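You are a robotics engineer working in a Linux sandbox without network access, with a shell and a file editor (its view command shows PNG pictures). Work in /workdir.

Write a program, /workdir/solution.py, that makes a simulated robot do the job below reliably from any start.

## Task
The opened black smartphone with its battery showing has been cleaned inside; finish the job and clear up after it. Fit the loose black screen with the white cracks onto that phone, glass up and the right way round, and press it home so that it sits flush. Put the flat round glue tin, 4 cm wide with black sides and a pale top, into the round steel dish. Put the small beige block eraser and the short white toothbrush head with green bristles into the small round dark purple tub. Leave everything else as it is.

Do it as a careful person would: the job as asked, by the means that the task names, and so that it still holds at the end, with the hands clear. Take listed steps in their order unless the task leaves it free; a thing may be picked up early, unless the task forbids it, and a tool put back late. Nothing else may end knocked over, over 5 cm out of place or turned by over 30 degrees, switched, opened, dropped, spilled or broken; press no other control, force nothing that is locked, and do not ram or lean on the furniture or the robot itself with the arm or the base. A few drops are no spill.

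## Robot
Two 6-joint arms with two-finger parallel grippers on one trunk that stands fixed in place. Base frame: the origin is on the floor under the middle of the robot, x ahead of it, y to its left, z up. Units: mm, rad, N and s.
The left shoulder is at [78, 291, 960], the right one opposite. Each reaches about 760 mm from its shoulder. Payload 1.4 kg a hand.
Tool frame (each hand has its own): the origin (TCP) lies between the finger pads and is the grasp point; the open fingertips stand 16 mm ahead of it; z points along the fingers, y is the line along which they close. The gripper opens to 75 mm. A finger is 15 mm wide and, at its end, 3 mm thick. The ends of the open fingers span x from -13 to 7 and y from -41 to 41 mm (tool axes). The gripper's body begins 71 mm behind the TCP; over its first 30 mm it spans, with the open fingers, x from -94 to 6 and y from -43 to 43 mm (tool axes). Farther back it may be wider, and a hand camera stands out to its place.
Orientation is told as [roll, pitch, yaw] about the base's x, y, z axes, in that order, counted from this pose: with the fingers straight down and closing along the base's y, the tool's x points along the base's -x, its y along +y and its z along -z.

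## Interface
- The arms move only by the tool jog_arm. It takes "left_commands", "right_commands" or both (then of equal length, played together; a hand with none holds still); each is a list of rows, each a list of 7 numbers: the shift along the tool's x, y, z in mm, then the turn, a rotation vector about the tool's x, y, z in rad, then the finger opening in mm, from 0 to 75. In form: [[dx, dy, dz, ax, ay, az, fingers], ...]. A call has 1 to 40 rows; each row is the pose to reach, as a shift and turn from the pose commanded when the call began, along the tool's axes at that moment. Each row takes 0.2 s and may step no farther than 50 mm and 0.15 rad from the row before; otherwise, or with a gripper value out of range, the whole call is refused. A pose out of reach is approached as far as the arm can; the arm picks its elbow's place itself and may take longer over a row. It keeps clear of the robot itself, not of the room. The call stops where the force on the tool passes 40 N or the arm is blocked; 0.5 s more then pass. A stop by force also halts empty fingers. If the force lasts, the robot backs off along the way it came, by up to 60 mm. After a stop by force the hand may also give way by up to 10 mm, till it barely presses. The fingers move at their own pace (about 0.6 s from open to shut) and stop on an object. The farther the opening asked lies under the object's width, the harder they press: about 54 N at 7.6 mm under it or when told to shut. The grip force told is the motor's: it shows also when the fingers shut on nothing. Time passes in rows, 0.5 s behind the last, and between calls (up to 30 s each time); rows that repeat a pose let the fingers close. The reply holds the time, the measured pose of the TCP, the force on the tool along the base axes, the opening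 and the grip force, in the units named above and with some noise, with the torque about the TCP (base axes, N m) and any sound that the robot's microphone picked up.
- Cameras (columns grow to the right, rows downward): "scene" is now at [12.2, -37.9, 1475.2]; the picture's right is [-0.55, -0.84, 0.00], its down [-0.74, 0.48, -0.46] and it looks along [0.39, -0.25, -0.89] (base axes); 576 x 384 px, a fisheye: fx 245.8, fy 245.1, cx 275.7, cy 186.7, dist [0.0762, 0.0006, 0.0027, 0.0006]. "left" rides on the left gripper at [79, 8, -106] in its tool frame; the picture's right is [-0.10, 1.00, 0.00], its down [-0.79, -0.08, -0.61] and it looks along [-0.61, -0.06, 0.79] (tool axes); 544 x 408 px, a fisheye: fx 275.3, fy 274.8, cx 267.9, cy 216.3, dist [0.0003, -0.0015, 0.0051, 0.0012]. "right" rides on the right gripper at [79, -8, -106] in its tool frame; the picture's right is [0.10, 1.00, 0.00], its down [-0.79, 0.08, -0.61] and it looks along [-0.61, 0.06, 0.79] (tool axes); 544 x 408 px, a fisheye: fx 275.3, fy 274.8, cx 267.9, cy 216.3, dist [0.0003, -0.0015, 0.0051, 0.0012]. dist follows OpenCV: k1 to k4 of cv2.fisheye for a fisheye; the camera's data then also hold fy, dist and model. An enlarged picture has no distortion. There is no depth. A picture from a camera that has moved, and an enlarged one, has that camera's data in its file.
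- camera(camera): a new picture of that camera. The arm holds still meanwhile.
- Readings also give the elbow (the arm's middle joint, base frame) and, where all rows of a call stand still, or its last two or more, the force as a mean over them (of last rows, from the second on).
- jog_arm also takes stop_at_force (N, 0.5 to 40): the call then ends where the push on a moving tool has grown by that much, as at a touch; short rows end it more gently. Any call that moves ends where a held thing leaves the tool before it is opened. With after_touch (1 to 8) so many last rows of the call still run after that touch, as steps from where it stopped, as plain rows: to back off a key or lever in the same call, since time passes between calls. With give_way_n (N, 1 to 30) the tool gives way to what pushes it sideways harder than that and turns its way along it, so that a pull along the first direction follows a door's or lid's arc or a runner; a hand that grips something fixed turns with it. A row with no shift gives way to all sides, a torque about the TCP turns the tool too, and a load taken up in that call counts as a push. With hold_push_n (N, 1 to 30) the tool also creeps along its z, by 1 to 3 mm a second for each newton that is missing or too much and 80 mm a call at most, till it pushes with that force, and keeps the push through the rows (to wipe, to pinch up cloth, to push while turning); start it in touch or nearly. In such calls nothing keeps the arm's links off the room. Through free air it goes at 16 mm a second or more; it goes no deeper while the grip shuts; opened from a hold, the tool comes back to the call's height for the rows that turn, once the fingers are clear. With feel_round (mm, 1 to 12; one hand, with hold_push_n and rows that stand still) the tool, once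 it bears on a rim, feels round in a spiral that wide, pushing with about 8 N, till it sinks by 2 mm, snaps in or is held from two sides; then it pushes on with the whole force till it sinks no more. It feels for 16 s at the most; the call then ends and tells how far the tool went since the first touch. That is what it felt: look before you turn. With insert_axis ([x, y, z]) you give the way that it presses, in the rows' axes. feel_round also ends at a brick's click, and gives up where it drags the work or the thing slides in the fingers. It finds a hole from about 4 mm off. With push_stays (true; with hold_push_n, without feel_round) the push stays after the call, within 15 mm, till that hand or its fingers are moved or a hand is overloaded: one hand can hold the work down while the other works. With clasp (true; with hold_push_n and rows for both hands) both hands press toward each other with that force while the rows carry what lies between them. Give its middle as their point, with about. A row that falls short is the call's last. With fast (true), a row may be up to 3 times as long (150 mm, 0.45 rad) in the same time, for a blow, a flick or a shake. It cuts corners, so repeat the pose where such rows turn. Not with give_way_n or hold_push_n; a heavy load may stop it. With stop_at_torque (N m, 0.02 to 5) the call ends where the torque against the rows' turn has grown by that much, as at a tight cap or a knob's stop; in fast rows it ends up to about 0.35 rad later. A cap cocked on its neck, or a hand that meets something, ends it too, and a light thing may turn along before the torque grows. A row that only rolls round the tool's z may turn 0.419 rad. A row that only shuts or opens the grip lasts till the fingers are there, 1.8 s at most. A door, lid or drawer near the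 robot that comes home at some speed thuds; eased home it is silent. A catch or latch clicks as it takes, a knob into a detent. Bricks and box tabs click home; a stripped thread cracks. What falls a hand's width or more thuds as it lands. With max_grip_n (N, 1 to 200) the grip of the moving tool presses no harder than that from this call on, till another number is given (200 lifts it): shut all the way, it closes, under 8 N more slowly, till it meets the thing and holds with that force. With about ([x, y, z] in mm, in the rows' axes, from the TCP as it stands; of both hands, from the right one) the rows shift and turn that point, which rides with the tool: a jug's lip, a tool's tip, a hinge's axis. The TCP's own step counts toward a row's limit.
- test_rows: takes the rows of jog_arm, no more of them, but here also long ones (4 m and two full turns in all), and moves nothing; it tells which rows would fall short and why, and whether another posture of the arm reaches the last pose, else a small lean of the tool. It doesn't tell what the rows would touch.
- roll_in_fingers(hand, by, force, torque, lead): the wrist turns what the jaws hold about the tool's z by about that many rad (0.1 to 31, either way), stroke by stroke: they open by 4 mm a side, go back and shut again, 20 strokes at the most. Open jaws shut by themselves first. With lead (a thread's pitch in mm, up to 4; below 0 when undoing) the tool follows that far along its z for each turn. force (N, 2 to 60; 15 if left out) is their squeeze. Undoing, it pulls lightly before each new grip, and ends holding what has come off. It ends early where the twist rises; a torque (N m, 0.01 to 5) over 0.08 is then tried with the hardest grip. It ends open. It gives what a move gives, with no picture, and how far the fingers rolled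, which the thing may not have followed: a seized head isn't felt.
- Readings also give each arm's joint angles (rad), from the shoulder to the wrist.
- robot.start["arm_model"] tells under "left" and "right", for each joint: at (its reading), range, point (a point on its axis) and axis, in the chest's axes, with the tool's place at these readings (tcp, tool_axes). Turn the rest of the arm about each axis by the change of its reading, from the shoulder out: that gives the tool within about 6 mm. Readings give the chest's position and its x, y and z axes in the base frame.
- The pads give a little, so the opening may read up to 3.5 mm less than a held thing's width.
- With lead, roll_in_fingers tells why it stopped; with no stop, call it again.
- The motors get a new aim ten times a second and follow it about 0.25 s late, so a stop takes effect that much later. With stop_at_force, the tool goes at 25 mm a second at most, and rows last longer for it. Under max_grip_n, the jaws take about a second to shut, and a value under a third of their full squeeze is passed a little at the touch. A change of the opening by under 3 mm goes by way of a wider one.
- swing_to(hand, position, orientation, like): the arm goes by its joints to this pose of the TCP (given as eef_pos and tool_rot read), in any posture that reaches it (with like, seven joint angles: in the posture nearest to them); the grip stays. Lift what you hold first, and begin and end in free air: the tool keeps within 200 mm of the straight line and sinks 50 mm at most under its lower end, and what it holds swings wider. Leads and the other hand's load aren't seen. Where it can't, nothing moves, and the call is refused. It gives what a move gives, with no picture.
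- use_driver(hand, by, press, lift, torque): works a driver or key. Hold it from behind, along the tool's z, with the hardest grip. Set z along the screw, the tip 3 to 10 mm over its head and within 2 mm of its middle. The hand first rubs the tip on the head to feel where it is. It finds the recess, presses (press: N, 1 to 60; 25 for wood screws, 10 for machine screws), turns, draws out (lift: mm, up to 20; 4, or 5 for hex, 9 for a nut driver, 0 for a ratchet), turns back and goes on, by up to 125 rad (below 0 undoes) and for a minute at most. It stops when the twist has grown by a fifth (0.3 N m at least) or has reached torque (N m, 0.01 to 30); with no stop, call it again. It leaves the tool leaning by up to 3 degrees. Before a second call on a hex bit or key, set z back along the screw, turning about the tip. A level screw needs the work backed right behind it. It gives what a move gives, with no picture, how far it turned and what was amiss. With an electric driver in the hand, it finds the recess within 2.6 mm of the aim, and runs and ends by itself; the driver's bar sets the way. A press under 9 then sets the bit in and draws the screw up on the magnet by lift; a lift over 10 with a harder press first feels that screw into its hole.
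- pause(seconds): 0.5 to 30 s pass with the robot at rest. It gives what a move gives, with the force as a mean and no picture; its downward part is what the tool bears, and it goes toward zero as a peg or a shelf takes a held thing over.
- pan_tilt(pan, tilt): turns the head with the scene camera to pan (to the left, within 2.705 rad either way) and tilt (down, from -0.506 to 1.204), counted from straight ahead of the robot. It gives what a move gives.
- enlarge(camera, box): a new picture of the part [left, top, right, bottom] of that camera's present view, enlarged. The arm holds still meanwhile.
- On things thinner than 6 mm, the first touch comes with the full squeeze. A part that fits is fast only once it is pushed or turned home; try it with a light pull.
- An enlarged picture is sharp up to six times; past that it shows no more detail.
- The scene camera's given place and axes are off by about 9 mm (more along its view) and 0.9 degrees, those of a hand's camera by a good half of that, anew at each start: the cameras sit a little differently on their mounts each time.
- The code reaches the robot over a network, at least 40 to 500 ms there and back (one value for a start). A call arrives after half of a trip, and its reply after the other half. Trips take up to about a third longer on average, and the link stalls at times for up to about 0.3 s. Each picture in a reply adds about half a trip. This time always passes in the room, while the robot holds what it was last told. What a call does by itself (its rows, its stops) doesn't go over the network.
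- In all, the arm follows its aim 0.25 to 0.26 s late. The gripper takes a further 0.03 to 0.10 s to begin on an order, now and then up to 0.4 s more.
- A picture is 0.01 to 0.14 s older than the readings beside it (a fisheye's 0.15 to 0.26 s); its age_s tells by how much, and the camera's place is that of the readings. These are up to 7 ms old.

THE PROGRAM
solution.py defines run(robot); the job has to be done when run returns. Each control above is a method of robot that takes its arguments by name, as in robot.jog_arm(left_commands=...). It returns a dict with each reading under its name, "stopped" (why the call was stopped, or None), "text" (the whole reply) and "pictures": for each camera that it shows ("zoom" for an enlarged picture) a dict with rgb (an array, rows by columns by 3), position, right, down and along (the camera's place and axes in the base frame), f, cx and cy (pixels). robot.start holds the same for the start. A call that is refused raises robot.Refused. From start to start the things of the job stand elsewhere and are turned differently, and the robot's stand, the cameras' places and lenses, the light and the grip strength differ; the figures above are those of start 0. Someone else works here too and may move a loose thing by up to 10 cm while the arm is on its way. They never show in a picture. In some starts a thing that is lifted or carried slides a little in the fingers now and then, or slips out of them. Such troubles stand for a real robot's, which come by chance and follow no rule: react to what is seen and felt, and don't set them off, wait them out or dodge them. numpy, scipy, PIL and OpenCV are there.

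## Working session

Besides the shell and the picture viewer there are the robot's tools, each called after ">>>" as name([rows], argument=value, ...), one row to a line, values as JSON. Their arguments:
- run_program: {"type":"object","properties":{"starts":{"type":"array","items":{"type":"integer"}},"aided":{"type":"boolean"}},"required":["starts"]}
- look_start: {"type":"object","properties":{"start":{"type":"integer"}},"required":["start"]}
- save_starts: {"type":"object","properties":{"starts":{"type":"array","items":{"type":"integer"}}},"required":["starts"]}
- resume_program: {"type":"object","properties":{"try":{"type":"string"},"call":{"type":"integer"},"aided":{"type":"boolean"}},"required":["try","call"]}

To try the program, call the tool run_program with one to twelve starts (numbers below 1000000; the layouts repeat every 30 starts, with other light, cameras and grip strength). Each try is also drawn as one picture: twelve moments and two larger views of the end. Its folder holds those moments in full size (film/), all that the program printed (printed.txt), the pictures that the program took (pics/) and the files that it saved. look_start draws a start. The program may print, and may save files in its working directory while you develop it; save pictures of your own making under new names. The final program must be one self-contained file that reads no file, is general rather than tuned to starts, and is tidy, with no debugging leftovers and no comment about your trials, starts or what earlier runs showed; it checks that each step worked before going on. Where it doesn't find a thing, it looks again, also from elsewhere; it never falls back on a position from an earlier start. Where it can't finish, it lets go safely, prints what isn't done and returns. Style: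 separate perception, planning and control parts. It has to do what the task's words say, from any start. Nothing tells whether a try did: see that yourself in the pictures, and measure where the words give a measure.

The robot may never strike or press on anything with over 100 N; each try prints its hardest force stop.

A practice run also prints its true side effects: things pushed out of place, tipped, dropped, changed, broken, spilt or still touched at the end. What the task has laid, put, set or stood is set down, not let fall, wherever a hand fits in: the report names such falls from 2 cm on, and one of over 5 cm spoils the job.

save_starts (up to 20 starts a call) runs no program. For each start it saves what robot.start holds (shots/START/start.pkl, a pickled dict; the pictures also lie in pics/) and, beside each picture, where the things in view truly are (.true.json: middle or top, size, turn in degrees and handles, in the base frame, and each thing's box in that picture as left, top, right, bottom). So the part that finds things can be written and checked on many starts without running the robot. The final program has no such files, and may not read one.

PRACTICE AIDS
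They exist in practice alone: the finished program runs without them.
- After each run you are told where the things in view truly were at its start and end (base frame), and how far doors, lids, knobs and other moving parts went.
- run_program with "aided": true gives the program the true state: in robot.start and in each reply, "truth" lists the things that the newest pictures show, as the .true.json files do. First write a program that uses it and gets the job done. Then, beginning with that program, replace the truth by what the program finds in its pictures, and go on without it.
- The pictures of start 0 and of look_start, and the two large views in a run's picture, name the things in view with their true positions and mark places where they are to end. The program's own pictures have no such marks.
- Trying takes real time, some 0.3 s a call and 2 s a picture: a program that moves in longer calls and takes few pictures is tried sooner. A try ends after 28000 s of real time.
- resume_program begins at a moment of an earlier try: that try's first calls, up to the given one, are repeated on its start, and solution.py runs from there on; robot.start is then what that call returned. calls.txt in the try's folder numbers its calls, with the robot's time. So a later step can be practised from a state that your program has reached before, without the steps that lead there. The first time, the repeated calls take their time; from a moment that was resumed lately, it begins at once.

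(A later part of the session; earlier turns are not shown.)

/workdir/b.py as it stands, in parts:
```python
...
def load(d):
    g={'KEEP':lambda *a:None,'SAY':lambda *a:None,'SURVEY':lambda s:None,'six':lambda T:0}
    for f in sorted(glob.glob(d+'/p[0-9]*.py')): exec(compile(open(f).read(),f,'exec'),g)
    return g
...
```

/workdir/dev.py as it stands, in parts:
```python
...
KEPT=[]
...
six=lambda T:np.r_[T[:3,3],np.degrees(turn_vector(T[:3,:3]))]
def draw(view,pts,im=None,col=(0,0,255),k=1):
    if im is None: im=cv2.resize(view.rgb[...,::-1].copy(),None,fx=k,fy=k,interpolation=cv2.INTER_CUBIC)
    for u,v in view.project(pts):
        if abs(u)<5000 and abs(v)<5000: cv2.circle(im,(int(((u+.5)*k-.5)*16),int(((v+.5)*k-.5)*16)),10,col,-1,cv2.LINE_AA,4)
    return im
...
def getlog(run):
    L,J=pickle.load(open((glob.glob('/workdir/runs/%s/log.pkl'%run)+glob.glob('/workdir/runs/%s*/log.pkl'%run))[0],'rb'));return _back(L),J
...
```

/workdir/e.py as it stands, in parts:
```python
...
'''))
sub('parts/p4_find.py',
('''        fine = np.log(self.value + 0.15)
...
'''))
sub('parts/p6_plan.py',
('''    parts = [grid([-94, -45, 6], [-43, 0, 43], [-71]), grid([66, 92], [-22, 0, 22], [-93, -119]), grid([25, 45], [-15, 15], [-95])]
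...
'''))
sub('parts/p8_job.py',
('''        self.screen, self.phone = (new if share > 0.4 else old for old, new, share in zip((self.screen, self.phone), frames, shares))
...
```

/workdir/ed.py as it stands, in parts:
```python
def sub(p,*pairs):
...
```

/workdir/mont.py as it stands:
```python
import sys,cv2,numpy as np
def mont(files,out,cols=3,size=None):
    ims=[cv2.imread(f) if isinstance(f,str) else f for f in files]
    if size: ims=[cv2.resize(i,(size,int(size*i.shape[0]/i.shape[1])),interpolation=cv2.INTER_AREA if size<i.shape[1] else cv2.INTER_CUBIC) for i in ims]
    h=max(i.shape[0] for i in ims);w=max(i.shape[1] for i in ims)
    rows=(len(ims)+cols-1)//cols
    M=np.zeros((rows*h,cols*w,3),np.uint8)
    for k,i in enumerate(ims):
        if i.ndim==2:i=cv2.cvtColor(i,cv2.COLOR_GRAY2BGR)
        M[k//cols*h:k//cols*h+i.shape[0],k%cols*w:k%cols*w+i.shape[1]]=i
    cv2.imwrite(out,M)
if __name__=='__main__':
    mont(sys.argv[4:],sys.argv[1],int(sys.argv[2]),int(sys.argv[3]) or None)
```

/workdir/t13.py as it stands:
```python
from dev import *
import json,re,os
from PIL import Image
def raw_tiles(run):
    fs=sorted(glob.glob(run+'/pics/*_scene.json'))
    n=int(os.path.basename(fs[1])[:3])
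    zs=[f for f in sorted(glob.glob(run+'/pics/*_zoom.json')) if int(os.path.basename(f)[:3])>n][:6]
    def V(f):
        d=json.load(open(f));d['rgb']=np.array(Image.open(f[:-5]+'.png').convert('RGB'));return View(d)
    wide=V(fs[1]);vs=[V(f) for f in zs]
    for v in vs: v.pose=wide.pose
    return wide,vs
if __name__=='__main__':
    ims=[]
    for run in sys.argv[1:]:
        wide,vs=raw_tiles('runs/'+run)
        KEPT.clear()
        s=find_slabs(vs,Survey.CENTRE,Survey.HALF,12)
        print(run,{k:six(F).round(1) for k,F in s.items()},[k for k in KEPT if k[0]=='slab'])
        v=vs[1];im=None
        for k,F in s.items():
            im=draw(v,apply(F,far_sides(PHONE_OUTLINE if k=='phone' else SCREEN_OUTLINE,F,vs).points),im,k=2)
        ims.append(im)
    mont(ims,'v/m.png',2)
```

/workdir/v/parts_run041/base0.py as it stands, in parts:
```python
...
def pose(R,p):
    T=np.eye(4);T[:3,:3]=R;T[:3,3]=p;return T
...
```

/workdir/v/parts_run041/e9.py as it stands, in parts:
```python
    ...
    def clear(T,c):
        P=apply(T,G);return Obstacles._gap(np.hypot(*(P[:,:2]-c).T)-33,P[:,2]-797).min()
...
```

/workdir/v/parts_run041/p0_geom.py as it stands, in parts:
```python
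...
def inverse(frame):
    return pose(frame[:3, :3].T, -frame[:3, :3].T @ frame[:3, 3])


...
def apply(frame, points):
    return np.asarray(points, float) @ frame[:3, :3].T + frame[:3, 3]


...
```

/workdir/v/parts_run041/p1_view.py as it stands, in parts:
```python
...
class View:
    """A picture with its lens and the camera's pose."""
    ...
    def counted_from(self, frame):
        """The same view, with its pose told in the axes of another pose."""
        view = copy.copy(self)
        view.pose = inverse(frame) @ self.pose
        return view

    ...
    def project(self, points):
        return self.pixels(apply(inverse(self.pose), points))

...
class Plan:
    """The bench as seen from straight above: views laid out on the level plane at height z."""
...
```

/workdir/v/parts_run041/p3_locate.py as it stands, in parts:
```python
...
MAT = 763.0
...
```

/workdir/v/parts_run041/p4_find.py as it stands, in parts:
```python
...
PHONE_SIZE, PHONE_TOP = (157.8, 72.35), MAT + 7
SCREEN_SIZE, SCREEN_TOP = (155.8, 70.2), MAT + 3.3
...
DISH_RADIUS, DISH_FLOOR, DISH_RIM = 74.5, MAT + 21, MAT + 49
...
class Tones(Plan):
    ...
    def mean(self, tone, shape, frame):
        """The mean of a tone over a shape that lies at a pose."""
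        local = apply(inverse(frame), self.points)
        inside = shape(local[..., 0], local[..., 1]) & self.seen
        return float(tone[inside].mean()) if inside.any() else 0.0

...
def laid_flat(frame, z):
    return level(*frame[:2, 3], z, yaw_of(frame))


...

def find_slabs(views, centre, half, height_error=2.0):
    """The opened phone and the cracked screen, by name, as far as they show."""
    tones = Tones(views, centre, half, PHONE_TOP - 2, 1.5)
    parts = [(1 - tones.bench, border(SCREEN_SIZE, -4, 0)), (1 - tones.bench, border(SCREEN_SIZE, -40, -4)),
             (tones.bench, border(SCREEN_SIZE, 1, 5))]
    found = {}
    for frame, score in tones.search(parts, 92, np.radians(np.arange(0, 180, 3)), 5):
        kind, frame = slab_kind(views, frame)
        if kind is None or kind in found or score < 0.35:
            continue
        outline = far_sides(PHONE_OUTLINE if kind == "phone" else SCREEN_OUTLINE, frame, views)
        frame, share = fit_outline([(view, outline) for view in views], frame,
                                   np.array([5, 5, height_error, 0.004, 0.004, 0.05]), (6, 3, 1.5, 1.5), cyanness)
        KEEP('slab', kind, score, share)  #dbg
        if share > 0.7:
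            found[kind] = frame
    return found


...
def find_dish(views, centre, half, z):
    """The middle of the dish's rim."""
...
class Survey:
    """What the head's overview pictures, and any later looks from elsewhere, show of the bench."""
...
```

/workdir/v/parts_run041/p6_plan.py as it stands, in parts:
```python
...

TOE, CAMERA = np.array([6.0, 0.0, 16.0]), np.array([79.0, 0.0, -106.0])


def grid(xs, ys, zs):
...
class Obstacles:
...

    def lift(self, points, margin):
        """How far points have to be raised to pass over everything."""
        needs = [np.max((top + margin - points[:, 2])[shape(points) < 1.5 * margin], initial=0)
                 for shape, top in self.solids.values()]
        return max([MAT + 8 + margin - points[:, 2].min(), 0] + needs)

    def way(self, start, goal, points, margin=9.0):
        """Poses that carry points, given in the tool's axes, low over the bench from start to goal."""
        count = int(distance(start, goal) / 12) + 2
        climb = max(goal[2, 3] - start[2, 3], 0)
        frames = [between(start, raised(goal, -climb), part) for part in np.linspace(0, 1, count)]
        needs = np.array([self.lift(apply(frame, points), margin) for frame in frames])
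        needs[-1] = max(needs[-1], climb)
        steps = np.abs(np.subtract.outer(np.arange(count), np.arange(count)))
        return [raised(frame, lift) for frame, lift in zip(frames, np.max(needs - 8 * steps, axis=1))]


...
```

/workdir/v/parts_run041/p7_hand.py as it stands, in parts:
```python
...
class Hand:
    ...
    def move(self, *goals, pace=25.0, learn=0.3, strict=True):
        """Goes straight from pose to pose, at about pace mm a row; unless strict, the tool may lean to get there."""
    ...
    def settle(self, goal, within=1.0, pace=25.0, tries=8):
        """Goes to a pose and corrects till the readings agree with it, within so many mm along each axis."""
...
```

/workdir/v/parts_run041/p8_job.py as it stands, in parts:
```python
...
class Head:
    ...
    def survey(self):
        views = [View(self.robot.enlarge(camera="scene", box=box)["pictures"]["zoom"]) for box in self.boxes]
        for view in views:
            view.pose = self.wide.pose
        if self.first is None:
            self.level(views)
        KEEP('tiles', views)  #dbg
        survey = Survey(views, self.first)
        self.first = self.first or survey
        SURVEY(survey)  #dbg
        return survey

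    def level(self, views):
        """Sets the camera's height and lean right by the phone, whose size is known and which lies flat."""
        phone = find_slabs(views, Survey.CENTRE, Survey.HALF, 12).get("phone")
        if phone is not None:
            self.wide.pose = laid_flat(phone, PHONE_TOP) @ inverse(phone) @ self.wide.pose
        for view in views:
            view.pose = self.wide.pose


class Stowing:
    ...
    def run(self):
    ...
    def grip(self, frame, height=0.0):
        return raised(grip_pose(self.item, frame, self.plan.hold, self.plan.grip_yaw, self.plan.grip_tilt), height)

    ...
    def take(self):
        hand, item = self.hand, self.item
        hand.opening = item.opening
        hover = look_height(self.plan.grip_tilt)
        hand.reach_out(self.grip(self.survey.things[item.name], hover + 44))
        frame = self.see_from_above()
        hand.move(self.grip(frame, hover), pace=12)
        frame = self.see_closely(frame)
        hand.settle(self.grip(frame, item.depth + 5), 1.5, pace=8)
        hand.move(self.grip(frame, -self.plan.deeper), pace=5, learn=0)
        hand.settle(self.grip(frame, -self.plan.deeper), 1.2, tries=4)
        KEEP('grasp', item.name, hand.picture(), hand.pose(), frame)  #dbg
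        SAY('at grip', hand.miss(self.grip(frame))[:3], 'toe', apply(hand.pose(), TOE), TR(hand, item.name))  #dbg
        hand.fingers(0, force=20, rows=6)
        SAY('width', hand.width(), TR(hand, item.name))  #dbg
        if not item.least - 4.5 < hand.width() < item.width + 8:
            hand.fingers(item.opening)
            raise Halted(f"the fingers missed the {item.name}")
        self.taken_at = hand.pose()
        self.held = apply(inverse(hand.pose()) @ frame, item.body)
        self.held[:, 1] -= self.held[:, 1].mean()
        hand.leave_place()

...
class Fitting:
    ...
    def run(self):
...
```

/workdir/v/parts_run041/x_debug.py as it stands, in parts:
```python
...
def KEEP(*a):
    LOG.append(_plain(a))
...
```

View /workdir/v/m.png

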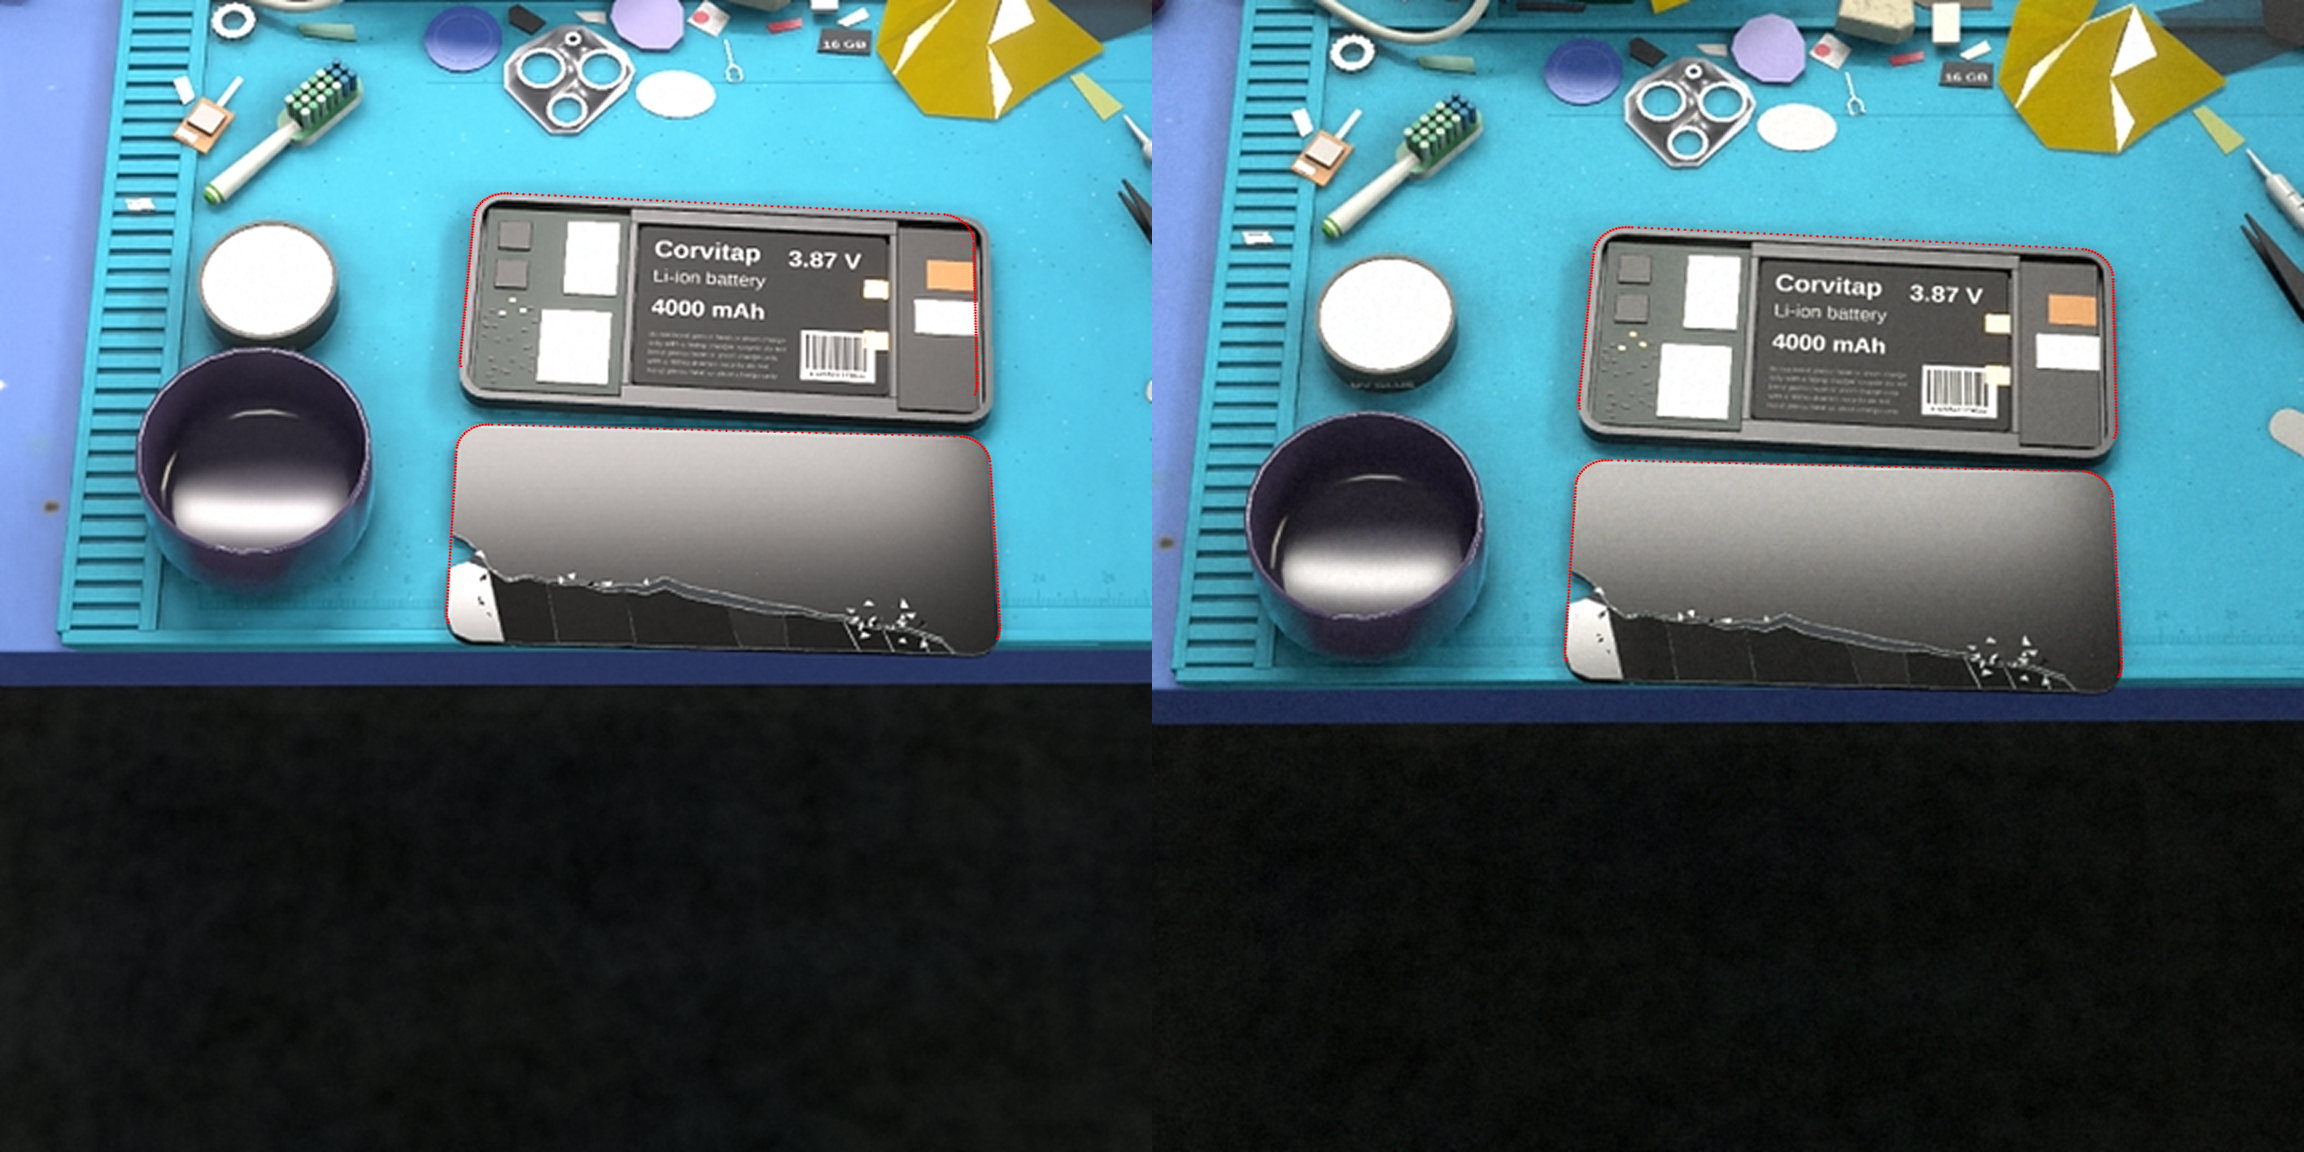

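```bash
cd /workdir; python3 - <<'E'
import glob,re,numpy as np
rows={}
for f in sorted(glob.glob('runs/0[234]*/say.txt')):
    for l in open(f):
        m=re.match(r'carried \[(.*?)\] (\w+)=\(\[(.*?)\], (-?\d+), (-?\d+), \[(.*?)\]',l)
        if m:
            mod=np.array(m[1].split(),float);tr=np.array(m[3].split(','),float);ft=np.array(m[6].split(','),float)
            rows.setdefault(m[2],[]).append((f[5:16],mod[2],tr[2],float(m[5]),ft[0]))
for k,v in rows.items():
    print(k,len(v))
    a=np.array([x[1:] for x in v]);a=a[a[:,1]>790]
    print(' model z',a[:,0].round(0));print(' model-true',(a[:,0]-a[:,1]).round(0),(a[:,0]-a[:,1]).mean(),(a[:,0]-a[:,1]).std());print(' foot',a[:,3])
E
cat > t14.py <<'E'
from t13 import *
from multiprocessing import Pool
def one(run):
    try: wide,vs=raw_tiles(run)
    except Exception as e: return None
    if len(vs)<6: return None
    out=[]
    for dz in (0,-20,20):
        KEPT.clear()
        ws=[v.counted_from(pose(None,(0,0,dz))) for v in vs]
        s=find_slabs(ws,Survey.CENTRE,Survey.HALF,12)
        sh={k[1]:k[2:] for k in KEPT if k[0]=='slab'}
        out.append(' '.join('%s z%5.1f %.2f/%.2f'%(n[0],s[n][2,3]+dz-(770 if n=='phone' else 766.3),*sh[n]) if n in s else '%s   ----- ---------'%n[0] for n in ('phone','screen')))
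    return run[5:].ljust(12)+' | '.join(out)
if __name__=='__main__':
    runs={}
    for r in sorted(glob.glob('runs/0[234]*')):
        if int(r[5:8])>=26 and len(glob.glob(r+'/pics/*_scene.json'))>1: runs[int(r.split('start')[1])]=r
    with Pool(os.cpu_count()) as p:
        for o in p.map(one,[runs[k] for k in sorted(runs)]):
            if o: print(o)
E
nproc; time OMP_NUM_THREADS=1 python3 t14.py
```

```text
eraser 56
 model z [813. 811. 810. 811. 810. 813. 812. 813. 814. 812. 808. 812. 808. 809.
 812. 807. 812. 813. 810. 809. 810. 808. 811. 811. 808. 813. 810. 810.
 810. 812. 809. 812. 812. 809. 812. 808. 811. 811. 808. 804. 811. 812.
 809. 810. 810. 813. 807. 808. 809. 805. 809. 807. 812. 811. 810. 811.]
 model-true [ 4. -0. -5.  0.  1. -1.  9. -1. -3.  1. -1.  2. -4. -5. -3.  1. -2.  1.
 -1.  2. -2.  2.  1. -1. -2. -2. -0. -2. -2.  0.  0.  4. -0.  3.  2.  0.
 -0. -1.  2.  2.  0.  4.  2.  1.  2. -1. -5.  4.  1. -5. -2.  1.  0. -0.
 -2. -1.] -0.05535714285714529 2.505345687785635
 foot [804. 805. 808. 804. 802. 808. 797. 807. 808. 806. 803. 803. 804. 805.
 810. 801. 807. 802. 805. 802. 805. 799. 803. 806. 804. 805. 804. 805.
 803. 806. 803. 800. 801. 800. 804. 802. 804. 802. 800. 795. 804. 794.
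 800. 803. 802. 809. 807. 800. 802. 805. 805. 799. 805. 801. 806. 804.]
brush 50
 model z [830. 826. 828. 827. 823. 825. 827. 828. 830. 828. 825. 825. 825. 828.
 827. 830. 828. 825. 825. 829. 830. 827. 828. 825. 826. 829. 829. 830.
 828. 828. 825. 818. 828. 825. 830. 826. 827. 824. 828. 827. 829. 829.
 826. 826. 820. 826. 827. 821. 829. 825.]
 model-true [  2.   6.   6.  -3.  -9.   5.   3.   9.  -3.   4.  -8.   8.  -8.  -0.
 -12.   2.   6.   2.   3.   5.   4.   1.   4.   4.   2.   2.   7.   2.
   4.   3.   3.  -6.   2.  -1.   2.   3.   6.   4.   5.   6.   5.   3.
   4.   3.  -6.   0.   1. -10.   2.   1.] 1.6099999999999954 4.692089086963288
 foot [805. 800. 799. 806. 810. 799. 802. 798. 810. 801. 813. 797. 813. 803.
 818. 804. 800. 803. 802. 801. 803. 806. 800. 801. 803. 803. 795. 804.
 801. 801. 802. 803. 804. 805. 804. 801. 797. 800. 799. 795. 801. 803.
 799. 801. 804. 805. 805. 809. 804. 800.]
tin 49
 model z [828. 829. 825. 821. 825. 828. 824. 808. 824. 829. 826. 827. 828. 824.
 815. 828. 830. 825. 830. 827. 833. 830. 827. 832. 821. 831. 820. 829.
 825. 826. 827. 827. 826. 833. 824. 822. 827. 828. 823. 820. 824. 824.
 832. 826. 831. 824. 827. 830. 812.]
 model-true [  -0.    6.    1.    0.    2.    1.  -13. -100.    2.   -0.    1.    8.
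   -6.    4.   -4.    4.    6.   -0.    4.   -1.    2.    3.    3.    1.
    1.    2.    4.    1.    4.   -1.    8.   -2.    4.    2.    2.    0.
   -1.    0.    0.    2.    2.   -2.    3.    2.    4.   -1.    1.    5.
   11.] -0.5122448979591818 14.730194349453713
 foot [815. 809. 815. 815. 813. 813. 827. 887. 813. 816. 813. 806. 821. 811.
 810. 812. 811. 815. 808. 814. 814. 810. 807. 813. 814. 812. 810. 811.
 811. 817. 806. 816. 809. 812. 814. 815. 817. 814. 814. 810. 813. 815.
 811. 814. 809. 816. 815. 808. 790.]
2
038_start0  p z 11.9 0.53/0.90 s z 11.6 0.79/0.97 | p   ----- --------- s z  7.7 0.62/0.95 | p z 12.0 0.78/0.90 s z 11.7 0.72/0.97
026_start1  p z  1.2 0.70/1.00 s z  0.4 0.83/0.97 | p z-22.9 0.49/0.73 s z  0.3 0.79/0.97 | p z  1.2 0.80/1.00 s z  0.4 0.61/0.97
037_start2  p z 11.9 0.53/1.00 s z  9.9 0.92/0.96 | p z-11.7 0.47/0.73 s z-15.6 0.70/0.79 | p z 12.0 0.79/1.00 s z 10.0 0.74/0.97
037_start4  p z -9.6 0.87/1.00 s z -9.0 0.70/0.98 | p z -9.7 0.64/1.00 s z -9.1 0.88/0.98 | p z -9.5 0.76/1.00 s   ----- ---------
037_start5  p z-25.2 0.80/1.00 s   ----- --------- | p z-25.2 0.85/1.00 s z-25.1 0.74/0.97 | p   ----- --------- s   ----- ---------
037_start7  p z-18.6 0.85/1.00 s   ----- --------- | p z-18.7 0.82/1.00 s z-17.7 0.80/0.99 | p   ----- --------- s   ----- ---------
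030_start8  p z-11.4 0.89/1.00 s z-10.7 0.64/0.98 | p z-11.5 0.73/1.00 s z-10.8 0.89/0.98 | p z 25.7 0.70/0.75 s   ----- ---------
037_start10 p z -7.0 0.91/1.00 s z -5.0 0.72/0.99 | p z -7.1 0.64/1.00 s z -5.1 0.84/0.99 | p z -6.9 0.77/1.00 s   ----- ---------
026_start11 p z-13.7 0.85/1.00 s z-13.3 0.63/0.98 | p z-13.8 0.70/1.00 s z-13.5 0.85/0.99 | p z-13.6 0.72/1.00 s   ----- ---------
026_start12 p z  2.1 0.64/1.00 s z  1.2 0.85/0.96 | p   ----- --------- s z  1.2 0.74/0.96 | p z  2.1 0.74/1.00 s z  1.3 0.61/0.96
032_start13 p z -2.0 0.82/1.00 s z -1.9 0.85/0.99 | p z -2.1 0.52/1.00 s z -2.1 0.89/0.99 | p z -1.9 0.81/1.00 s z -1.8 0.60/0.99
037_start14 p z  7.0 0.61/1.00 s z  6.4 0.84/0.98 | p z-16.8 0.49/0.73 s z  6.4 0.71/0.98 | p z  7.1 0.81/1.00 s z  6.5 0.67/0.98
026_start15 p z -3.4 0.82/1.00 s z -2.6 0.79/0.98 | p z -3.5 0.55/1.00 s z -2.7 0.89/0.98 | p z -3.4 0.79/1.00 s   ----- ---------
027_start16 p z  4.6 0.76/1.00 s z  6.3 0.85/0.99 | p z-19.4 0.50/0.81 s z  6.2 0.81/0.99 | p z  4.7 0.88/1.00 s z  6.5 0.60/0.99
027_start17 p z  3.9 0.72/1.00 s z  3.5 0.83/0.99 | p   ----- --------- s z  3.4 0.80/0.99 | p z  4.0 0.86/1.00 s z  3.7 0.61/0.99
027_start18 p z 11.3 0.55/1.00 s z 10.6 0.91/0.98 | p z-12.2 0.48/0.71 s z 10.5 0.70/0.98 | p z 11.4 0.81/1.00 s z 10.7 0.71/0.98
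027_start19 p z -8.5 0.83/1.00 s z -8.4 0.78/0.99 | p z -8.6 0.59/1.00 s z -8.6 0.87/0.99 | p z -8.5 0.74/1.00 s   ----- ---------
027_start20 p z-23.1 0.81/1.00 s   ----- --------- | p z-23.1 0.82/1.00 s z-22.9 0.81/0.97 | p z 14.7 0.67/0.77 s   ----- ---------
032_start21 p z-16.7 0.89/1.00 s z-15.0 0.59/0.97 | p z-16.8 0.81/1.00 s z-15.1 0.82/0.97 | p z-16.6 0.70/1.00 s   ----- ---------
027_start24 p z -8.8 0.83/1.00 s z -8.4 0.72/0.98 | p z -8.9 0.57/1.00 s z -8.5 0.87/0.98 | p z -8.7 0.75/1.00 s   ----- ---------
030_start25 p z -9.1 0.92/1.00 s z -8.7 0.71/0.97 | p z -9.1 0.67/1.00 s z -8.8 0.85/0.97 | p z -9.0 0.78/1.00 s   ----- ---------
027_start29 p z  3.7 0.80/1.00 s z  4.2 0.86/0.97 | p z  3.6 0.53/1.00 s z  4.1 0.85/0.97 | p z  3.7 0.85/1.00 s z  4.3 0.58/0.97
028_start30 p z  8.8 0.70/1.00 s z  9.5 0.84/0.98 | p z-13.5 0.49/0.72 s z-14.8 0.75/0.81 | p z  8.9 0.88/1.00 s z  9.6 0.63/0.98
028_start31 p z 15.5 0.53/1.00 s z 15.9 0.88/0.98 | p z -8.2 0.47/0.73 s z-10.3 0.67/0.72 | p z 15.5 0.80/1.00 s z 16.0 0.75/0.98
028_start32 p z -6.5 0.89/1.00 s z -6.0 0.74/0.98 | p z -6.6 0.61/1.00 s z -6.2 0.87/0.98 | p z -6.4 0.81/1.00 s   ----- ---------
028_start33 p z-23.1 0.82/1.00 s z-22.6 0.58/0.98 | p z-23.2 0.83/1.00 s z-22.8 0.78/0.98 | p   ----- --------- s   ----- ---------
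028_start34 p z 16.2 0.51/1.00 s z 15.8 0.88/1.00 | p   ----- --------- s z-10.9 0.66/0.77 | p z 16.3 0.79/1.00 s z 15.9 0.76/1.00
028_start35 p z  1.7 0.69/1.00 s z  2.2 0.83/0.98 | p z-22.0 0.50/0.73 s z  2.2 0.73/0.98 | p z  1.7 0.81/1.00 s z  2.3 0.63/0.98
028_start36 p z-10.4 0.87/1.00 s z -9.7 0.67/0.98 | p z-10.4 0.67/1.00 s z -9.8 0.87/0.98 | p z-10.3 0.70/1.00 s   ----- ---------
028_start37 p z -4.9 0.82/1.00 s z -4.7 0.77/0.99 | p z -5.0 0.53/1.00 s z -4.8 0.89/0.99 | p z -4.8 0.79/1.00 s   ----- ---------
029_start38 p z -0.1 0.78/1.00 s z -1.7 0.82/0.97 | p z-24.1 0.50/0.74 s z -1.8 0.84/0.97 | p z -0.0 0.83/1.00 s z -1.6 0.59/0.97
029_start39 p z  1.7 0.81/1.00 s z  1.7 0.80/0.97 | p z  1.7 0.51/1.00 s z  1.6 0.85/0.97 | p z  1.8 0.87/1.00 s z  1.7 0.57/0.97
029_start40 p z-17.0 0.83/1.00 s z-15.9 0.63/0.99 | p z-17.1 0.75/1.00 s z-16.1 0.85/0.99 | p z 14.9 0.67/0.76 s   ----- ---------
029_start41 p z  9.0 0.59/1.00 s z  7.5 0.87/0.99 | p z-14.6 0.49/0.70 s z  7.4 0.70/0.99 | p z  9.1 0.83/1.00 s z  7.5 0.71/0.99
029_start42 p z 11.2 0.57/1.00 s z 10.7 0.83/0.98 | p z-12.6 0.49/0.73 s z -7.8 0.67/0.71 | p z 11.2 0.83/1.00 s z 10.8 0.72/0.98
029_start43 p z 10.7 0.58/1.00 s z 10.9 0.86/0.99 | p z-13.2 0.50/0.72 s z -7.7 0.70/0.77 | p z 10.7 0.84/1.00 s z 11.0 0.71/0.99
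029_start44 p z -3.1 0.83/1.00 s z -2.8 0.81/0.98 | p z -3.2 0.52/1.00 s z -2.9 0.85/0.98 | p z -3.1 0.79/1.00 s   ----- ---------
029_start45 p z-16.3 0.83/1.00 s z-15.7 0.65/0.96 | p z-16.4 0.68/1.00 s z-15.8 0.84/0.96 | p z-15.4 0.72/1.00 s   ----- ---------
029_start46 p z-12.5 0.85/1.00 s z-11.1 0.64/0.99 | p z-12.6 0.72/1.00 s z-11.3 0.87/0.99 | p z-12.4 0.70/1.00 s   ----- ---------
029_start47 p z  2.6 0.81/1.00 s z  4.4 0.81/1.00 | p z-22.0 0.52/0.71 s z  4.2 0.82/1.00 | p z  2.6 0.85/1.00 s z  4.5 0.57/1.00
029_start48 p z  3.8 0.72/1.00 s z  3.9 0.87/0.99 | p z-20.2 0.49/0.73 s z  3.9 0.78/0.99 | p z  3.9 0.80/1.00 s z  4.0 0.60/0.99
029_start49 p z -9.4 0.84/1.00 s z -9.1 0.73/0.99 | p z -9.5 0.61/1.00 s z -9.2 0.88/0.99 | p z -9.3 0.76/1.00 s   ----- ---------
039_start50 p z  7.2 0.66/1.00 s z  7.4 0.86/0.97 | p z-17.0 0.49/0.73 s z  7.2 0.74/0.97 | p z  7.3 0.84/1.00 s z  7.5 0.65/0.98
039_start51 p z -2.9 0.83/1.00 s z -2.4 0.75/0.98 | p z -2.9 0.53/1.00 s z -2.5 0.85/0.97 | p z -2.8 0.80/1.00 s z -2.3 0.54/0.98
039_start52 p z  3.6 0.73/1.00 s z  4.0 0.84/0.97 | p z-20.3 0.50/0.72 s z  3.9 0.79/0.98 | p z  3.7 0.86/1.00 s z  4.0 0.63/0.97
039_start53 p z-14.3 0.86/1.00 s z-15.1 0.64/0.97 | p z-14.4 0.69/1.00 s z-15.2 0.83/0.97 | p z-14.2 0.73/1.00 s   ----- ---------
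039_start54 p z -9.0 0.81/1.00 s z -8.4 0.72/0.98 | p z -9.1 0.56/1.00 s z -8.5 0.86/0.98 | p z -9.0 0.74/1.00 s   ----- ---------
039_start55 p z -3.5 0.80/1.00 s z -4.5 0.75/0.96 | p z -3.6 0.52/1.00 s z -4.5 0.84/0.96 | p z -3.4 0.79/1.00 s z -4.4 0.57/0.96
039_start56 p z  9.5 0.64/1.00 s z  9.8 0.90/0.98 | p z-14.6 0.48/0.75 s z-12.4 0.75/0.79 | p z  9.5 0.87/1.00 s z  9.8 0.65/0.98
039_start57 p z  3.7 0.67/1.00 s z  3.0 0.88/0.98 | p z  3.6 0.48/1.00 s z  2.9 0.73/0.98 | p z  3.8 0.81/1.00 s z  3.1 0.68/0.98
039_start58 p z  4.6 0.66/1.00 s z  3.4 0.84/0.96 | p z-19.2 0.49/0.75 s z  3.3 0.76/0.96 | p z  4.6 0.85/1.00 s z  3.5 0.62/0.96
039_start59 p z  0.8 0.83/1.00 s z  1.6 0.81/0.98 | p z-23.0 0.53/0.78 s z  1.5 0.80/0.98 | p z  0.9 0.86/1.00 s z  1.6 0.58/0.98
042_start60 p z 19.7 0.49/1.00 s z 18.7 0.80/0.99 | p   ----- --------- s z -8.2 0.58/0.71 | p z 19.8 0.69/1.00 s z 18.7 0.83/0.99
042_start61 p z -0.1 0.48/0.71 s z 21.0 0.74/0.97 | p z -0.4 0.49/0.72 s z -6.2 0.54/0.77 | p z 22.9 0.63/1.00 s z 21.1 0.85/0.97
041_start62 p z -4.1 0.93/1.00 s z -2.2 0.73/0.97 | p z -4.2 0.64/1.00 s z -2.3 0.85/0.97 | p z -4.0 0.78/1.00 s   ----- ---------
041_start63 p z  8.8 0.59/1.00 s z  7.8 0.85/0.99 | p z-14.7 0.49/0.71 s z  7.7 0.64/0.99 | p z  8.8 0.77/1.00 s z  7.9 0.72/0.98
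041_start64 p z 17.0 0.51/1.00 s z 17.1 0.83/0.99 | p   ----- --------- s z -8.3 0.64/0.77 | p z 17.1 0.80/1.00 s z 17.2 0.78/0.99
041_start65 p z -9.2 0.88/1.00 s z -8.3 0.71/0.97 | p z -9.3 0.64/1.00 s z -8.3 0.82/0.97 | p z -9.1 0.75/1.00 s   ----- ---------
041_start66 p z-17.2 0.87/1.00 s z-17.2 0.60/0.96 | p z-17.3 0.78/1.00 s z-17.3 0.82/0.96 | p z-17.2 0.70/1.00 s   ----- ---------
041_start67 p z  5.0 0.70/1.00 s z  5.3 0.92/0.99 | p   ----- --------- s z  5.1 0.81/0.99 | p z  5.1 0.82/1.00 s z  5.6 0.67/0.99
041_start68 p z-10.9 0.87/1.00 s z-11.2 0.67/0.97 | p z-11.0 0.68/1.00 s z-11.3 0.88/0.97 | p z-10.9 0.73/1.00 s   ----- ---------
041_start69 p z 10.6 0.60/1.00 s z  9.9 0.84/0.97 | p z-15.6 0.50/0.73 s z  9.8 0.70/0.97 | p z 10.7 0.86/1.00 s z 10.0 0.69/0.97
real	2m53.462s
user	5m26.442s
sys	0m5.053s
```

```bash
cd /workdir; cat > t15.py <<'E'
from dev import *
L,J=getlog('042_start60')
ims=[]
dish=np.array([667,46,812.])
ang=np.linspace(0,2*np.pi,90)
rim=dish+np.c_[74.5*np.cos(ang),74.5*np.sin(ang),0*ang]
for e in L:
    if e[0] in('sight','close') and e[1] in('brush','eraser'):
        v=e[2];k=4
        im=draw(v,rim,k=k);im=draw(v,rim+[0,0,10],im,(0,255,0),k)
        u,w=(v.project(dish[None]+[-40,20,0])[0]*k).astype(int)
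        u=np.clip(u,400,544*k-400);w=np.clip(w,300,408*k-300)
        ims.append(im[w-300:w+300,u-400:u+400])
t=[e for e in L if e[0]=='tiles'][0][1][4]
im=draw(t,rim,k=2);u,w=(t.project(dish[None])[0]*2).astype(int);ims.append(im[max(w-300,0):w+300,max(u-400,0):u+400])
mont(ims,'v/m.png',3,600)
E
python3 t15.py
```

```text
(no output)
```

View /workdir/v/m.png

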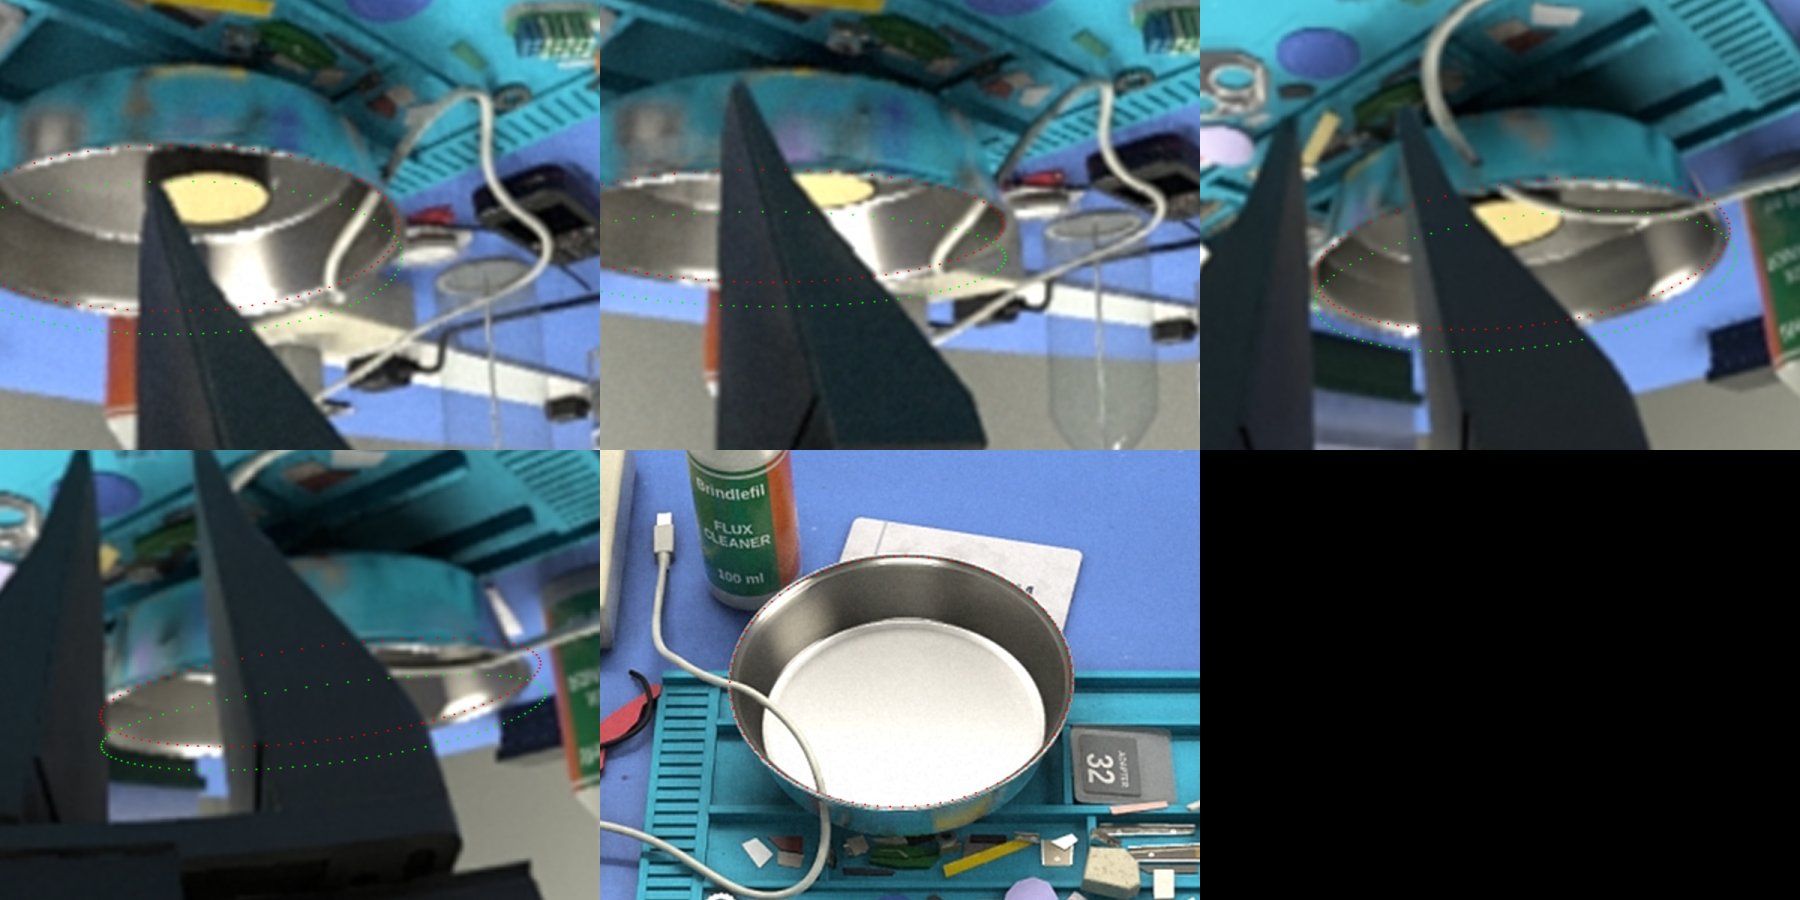

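```bash
cd /workdir; python3 - <<'E'
from ed import sub
sub('parts/p4_find.py',
('''def find_slabs(views, centre, half, height_error=2.0):
    """The opened phone and the cracked screen, by name, as far as they show."""''',
'''def find_slabs(views, centre, half, height_error=2.0, least_share=0.7):
    """The opened phone and the cracked screen, by name, as far as they show."""'''),
('''        if share > 0.7:
            found[kind] = frame
    return found
''','''        if share > least_share:
            found[kind] = frame
    return found


def levelled_pose(views, centre, half):
    """The pose of the views' camera, set right in height and lean by the phone or screen, whose sizes are known."""
    for name, top in (("phone", PHONE_TOP), ("screen", SCREEN_TOP)):
        for error in (8, -14, 30):
            lowered = [view.counted_from(level(0, 0, error)) for view in views]
            slab = find_slabs(lowered, centre, half, 12, 0.87).get(name)
            if slab is not None:
                return laid_flat(slab, top) @ inverse(slab) @ lowered[0].pose
    return views[0].pose
'''))
sub('parts/p8_job.py',
('''        for view in views:
            view.pose = self.wide.pose
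        if self.first is None:
            self.level(views)
        KEEP''','''        if self.first is None:
            self.wide.pose = levelled_pose(views, Survey.CENTRE, Survey.HALF)
        for view in views:
            view.pose = self.wide.pose
        KEEP'''),
('''
    def level(self, views):
        """Sets the camera's height and lean right by the phone, whose size is known and which lies flat."""
        phone = find_slabs(views, Survey.CENTRE, Survey.HALF, 12).get("phone")
        if phone is not None:
            self.wide.pose = laid_flat(phone, PHONE_TOP) @ inverse(phone) @ self.wide.pose
        for view in views:
            view.pose = self.wide.pose
''',''),
('''        hand.move(self.grip(frame, -self.plan.deeper), pace=5, learn=0)
        hand.settle(self.grip(frame, -self.plan.deeper), 1.2, tries=4)
''','''        free_sag = hand.sag.copy()
        hand.move(self.grip(frame, -self.plan.deeper), pace=5, learn=0)
        hand.settle(self.grip(frame, -self.plan.deeper), 1.2, tries=4)
        hand.sag = free_sag
'''))
sub('parts/p6_plan.py',
('''    def lift(self, points, margin):
        """How far points have to be raised to pass over everything."""
        needs = [np.max((top + margin - points[:, 2])[shape(points) < 1.5 * margin], initial=0)
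                 for shape, top in self.solids.values()]
        return max([MAT + 8 + margin - points[:, 2].min(), 0] + needs)

    def way(self, start, goal, points, margin=9.0):
        """Poses that carry points, given in the tool's axes, low over the bench from start to goal."""
''','''    def lift(self, points):
        """How far points have to be raised to pass over everything, though the soft arm hangs a little low."""
        needs = [np.max((top + HEADROOM - points[:, 2])[shape(points) < 14], initial=0)
                 for shape, top in self.solids.values()]
        return max([MAT + HEADROOM - points[:, 2].min(), 0] + needs)

    def way(self, start, goal, points):
        """Poses that carry points, given in the tool's axes, low over the bench from start to goal.

        The arm cuts corners, so each climb ends two steps ahead of what it has to clear.
        """
'''),
('''self.lift(apply(frame, points), margin) for''','''self.lift(apply(frame, points)) for'''),
('''        steps = np.abs(np.subtract.outer(np.arange(count), np.arange(count)))
''','''        steps = np.maximum(np.abs(np.subtract.outer(np.arange(count), np.arange(count))) - 2, 0)
'''),
('''np.array([79.0, 0.0, -106.0])
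''','''np.array([79.0, 0.0, -106.0])
HEADROOM = 17.0
'''))
E
python3 - <<'E'
import json,glob,numpy as np
for f in ('018_scene','019_zoom','022_zoom','024_zoom'):
    print(open('/workdir/runs/041_start60/pics/%s.json'%f).read())
E
```

```text
{"position": [30.5, 0.2, 1481.9], "right": [0.0026, -1.0, 0.0], "down": [-0.8418, -0.0022, -0.5397], "along": [0.5397, 0.0014, -0.8418], "f": 245.8, "cx": 275.7, "cy": 186.7, "fy": 245.1, "dist": [0.0762, 0.0006, 0.0027, 0.0006], "model": "fisheye", "age_s": 0.185}
{"position": [30.5, 0.2, 1481.9], "right": [0.0025, -1.0, 0.0], "down": [-0.8418, -0.0021, -0.5397], "along": [0.5397, 0.0014, -0.8418], "f": 1303.3, "cx": -49.9, "cy": 158.2, "age_s": 0.176}
{"position": [30.5, 0.2, 1481.9], "right": [0.0025, -1.0, 0.0], "down": [-0.8418, -0.0021, -0.5397], "along": [0.5397, 0.0014, -0.8418], "f": 1312.0, "cx": -12.2, "cy": 454.8, "age_s": 0.166}
{"position": [30.5, 0.2, 1481.9], "right": [0.0025, -1.0, 0.0], "down": [-0.8418, -0.0021, -0.5397], "along": [0.5397, 0.0014, -0.8418], "f": 1310.5, "cx": 590.4, "cy": 460.6, "age_s": 0.177}
```

```bash
cd /workdir; cat > t16.py <<'E'
from t13 import *
from multiprocessing import Pool
def SAY(*a): pass
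import dev; dev.SAY=SAY
def one(run):
    wide,vs=raw_tiles(run)
    t=time.time();KEPT.clear()
    P=levelled_pose(vs,Survey.CENTRE,Survey.HALF)
    n=[round(k[3],2) for k in KEPT if k[0]=='slab']
    return '%s dz %.1f t %.1f %s'%(run,P[2,3]-wide.pose[2,3],time.time()-t,n)
if __name__=='__main__':
    with Pool(2) as p:
        for o in p.map(one,['runs/'+r for r in('042_start61','042_start60','037_start5','027_start20','028_start33','041_start64','029_start40','039_start57')]): print(o)
    for run,first in (('041_start60',153),('041_start61',None)):
        wide,vs=raw_tiles('runs/'+run);P=levelled_pose(vs,Survey.CENTRE,Survey.HALF)
        zs=sorted(glob.glob('runs/%s/pics/*_zoom.json'%run))[-6:]
        ws=[]
        for f in zs:
            d=json.load(open(f));d['rgb']=np.array(Image.open(f[:-5]+'.png').convert('RGB'));v=View(d);v.pose=P;ws.append(v)
        for C,H in (((510,0),(250,330)),((560,0),(300,330))):
            print(run,C,*[(six(F)[:3].round(),round(s,2)) for F,s in [find_dish(w,C,H,DISH_RIM) for w in (vs,ws)]])
        pl=Plan(ws,(560,0),(300,330),DISH_RIM,1.0);cv2.imwrite('v/m_%s.png'%run,pl.rgb[...,::-1].astype(np.uint8))
    mont(['v/m_041_start60.png','v/m_041_start61.png'],'v/m.png',2)
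E
OMP_NUM_THREADS=1 python3 t16.py
```

```text
runs/042_start61 dz -22.4 t 2.0 [0.97, 1.0]
runs/042_start60 dz -19.5 t 2.0 [0.99, 1.0]
runs/037_start5 dz 25.4 t 1.7 [1.0]
runs/027_start20 dz 23.5 t 1.7 [1.0]
runs/028_start33 dz 23.3 t 1.7 [1.0]
runs/041_start64 dz -16.1 t 2.0 [0.99, 1.0]
runs/029_start40 dz 17.9 t 1.7 [1.0]
runs/039_start57 dz -3.7 t 2.0 [0.98, 1.0]
041_start60 (510, 0) (array([684.,  48., 812.]), 0.22) (array([746.,  25., 812.]), 0.26)
041_start60 (560, 0) (array([684.,  48., 812.]), 0.23) (array([736.,  26., 812.]), 0.28)
041_start61 (510, 0) (array([697.,  36., 812.]), 0.18) (array([753.,  12., 812.]), 0.19)
041_start61 (560, 0) (array([697.,  36., 812.]), 0.18) (array([743.,  12., 812.]), 0.26)
```

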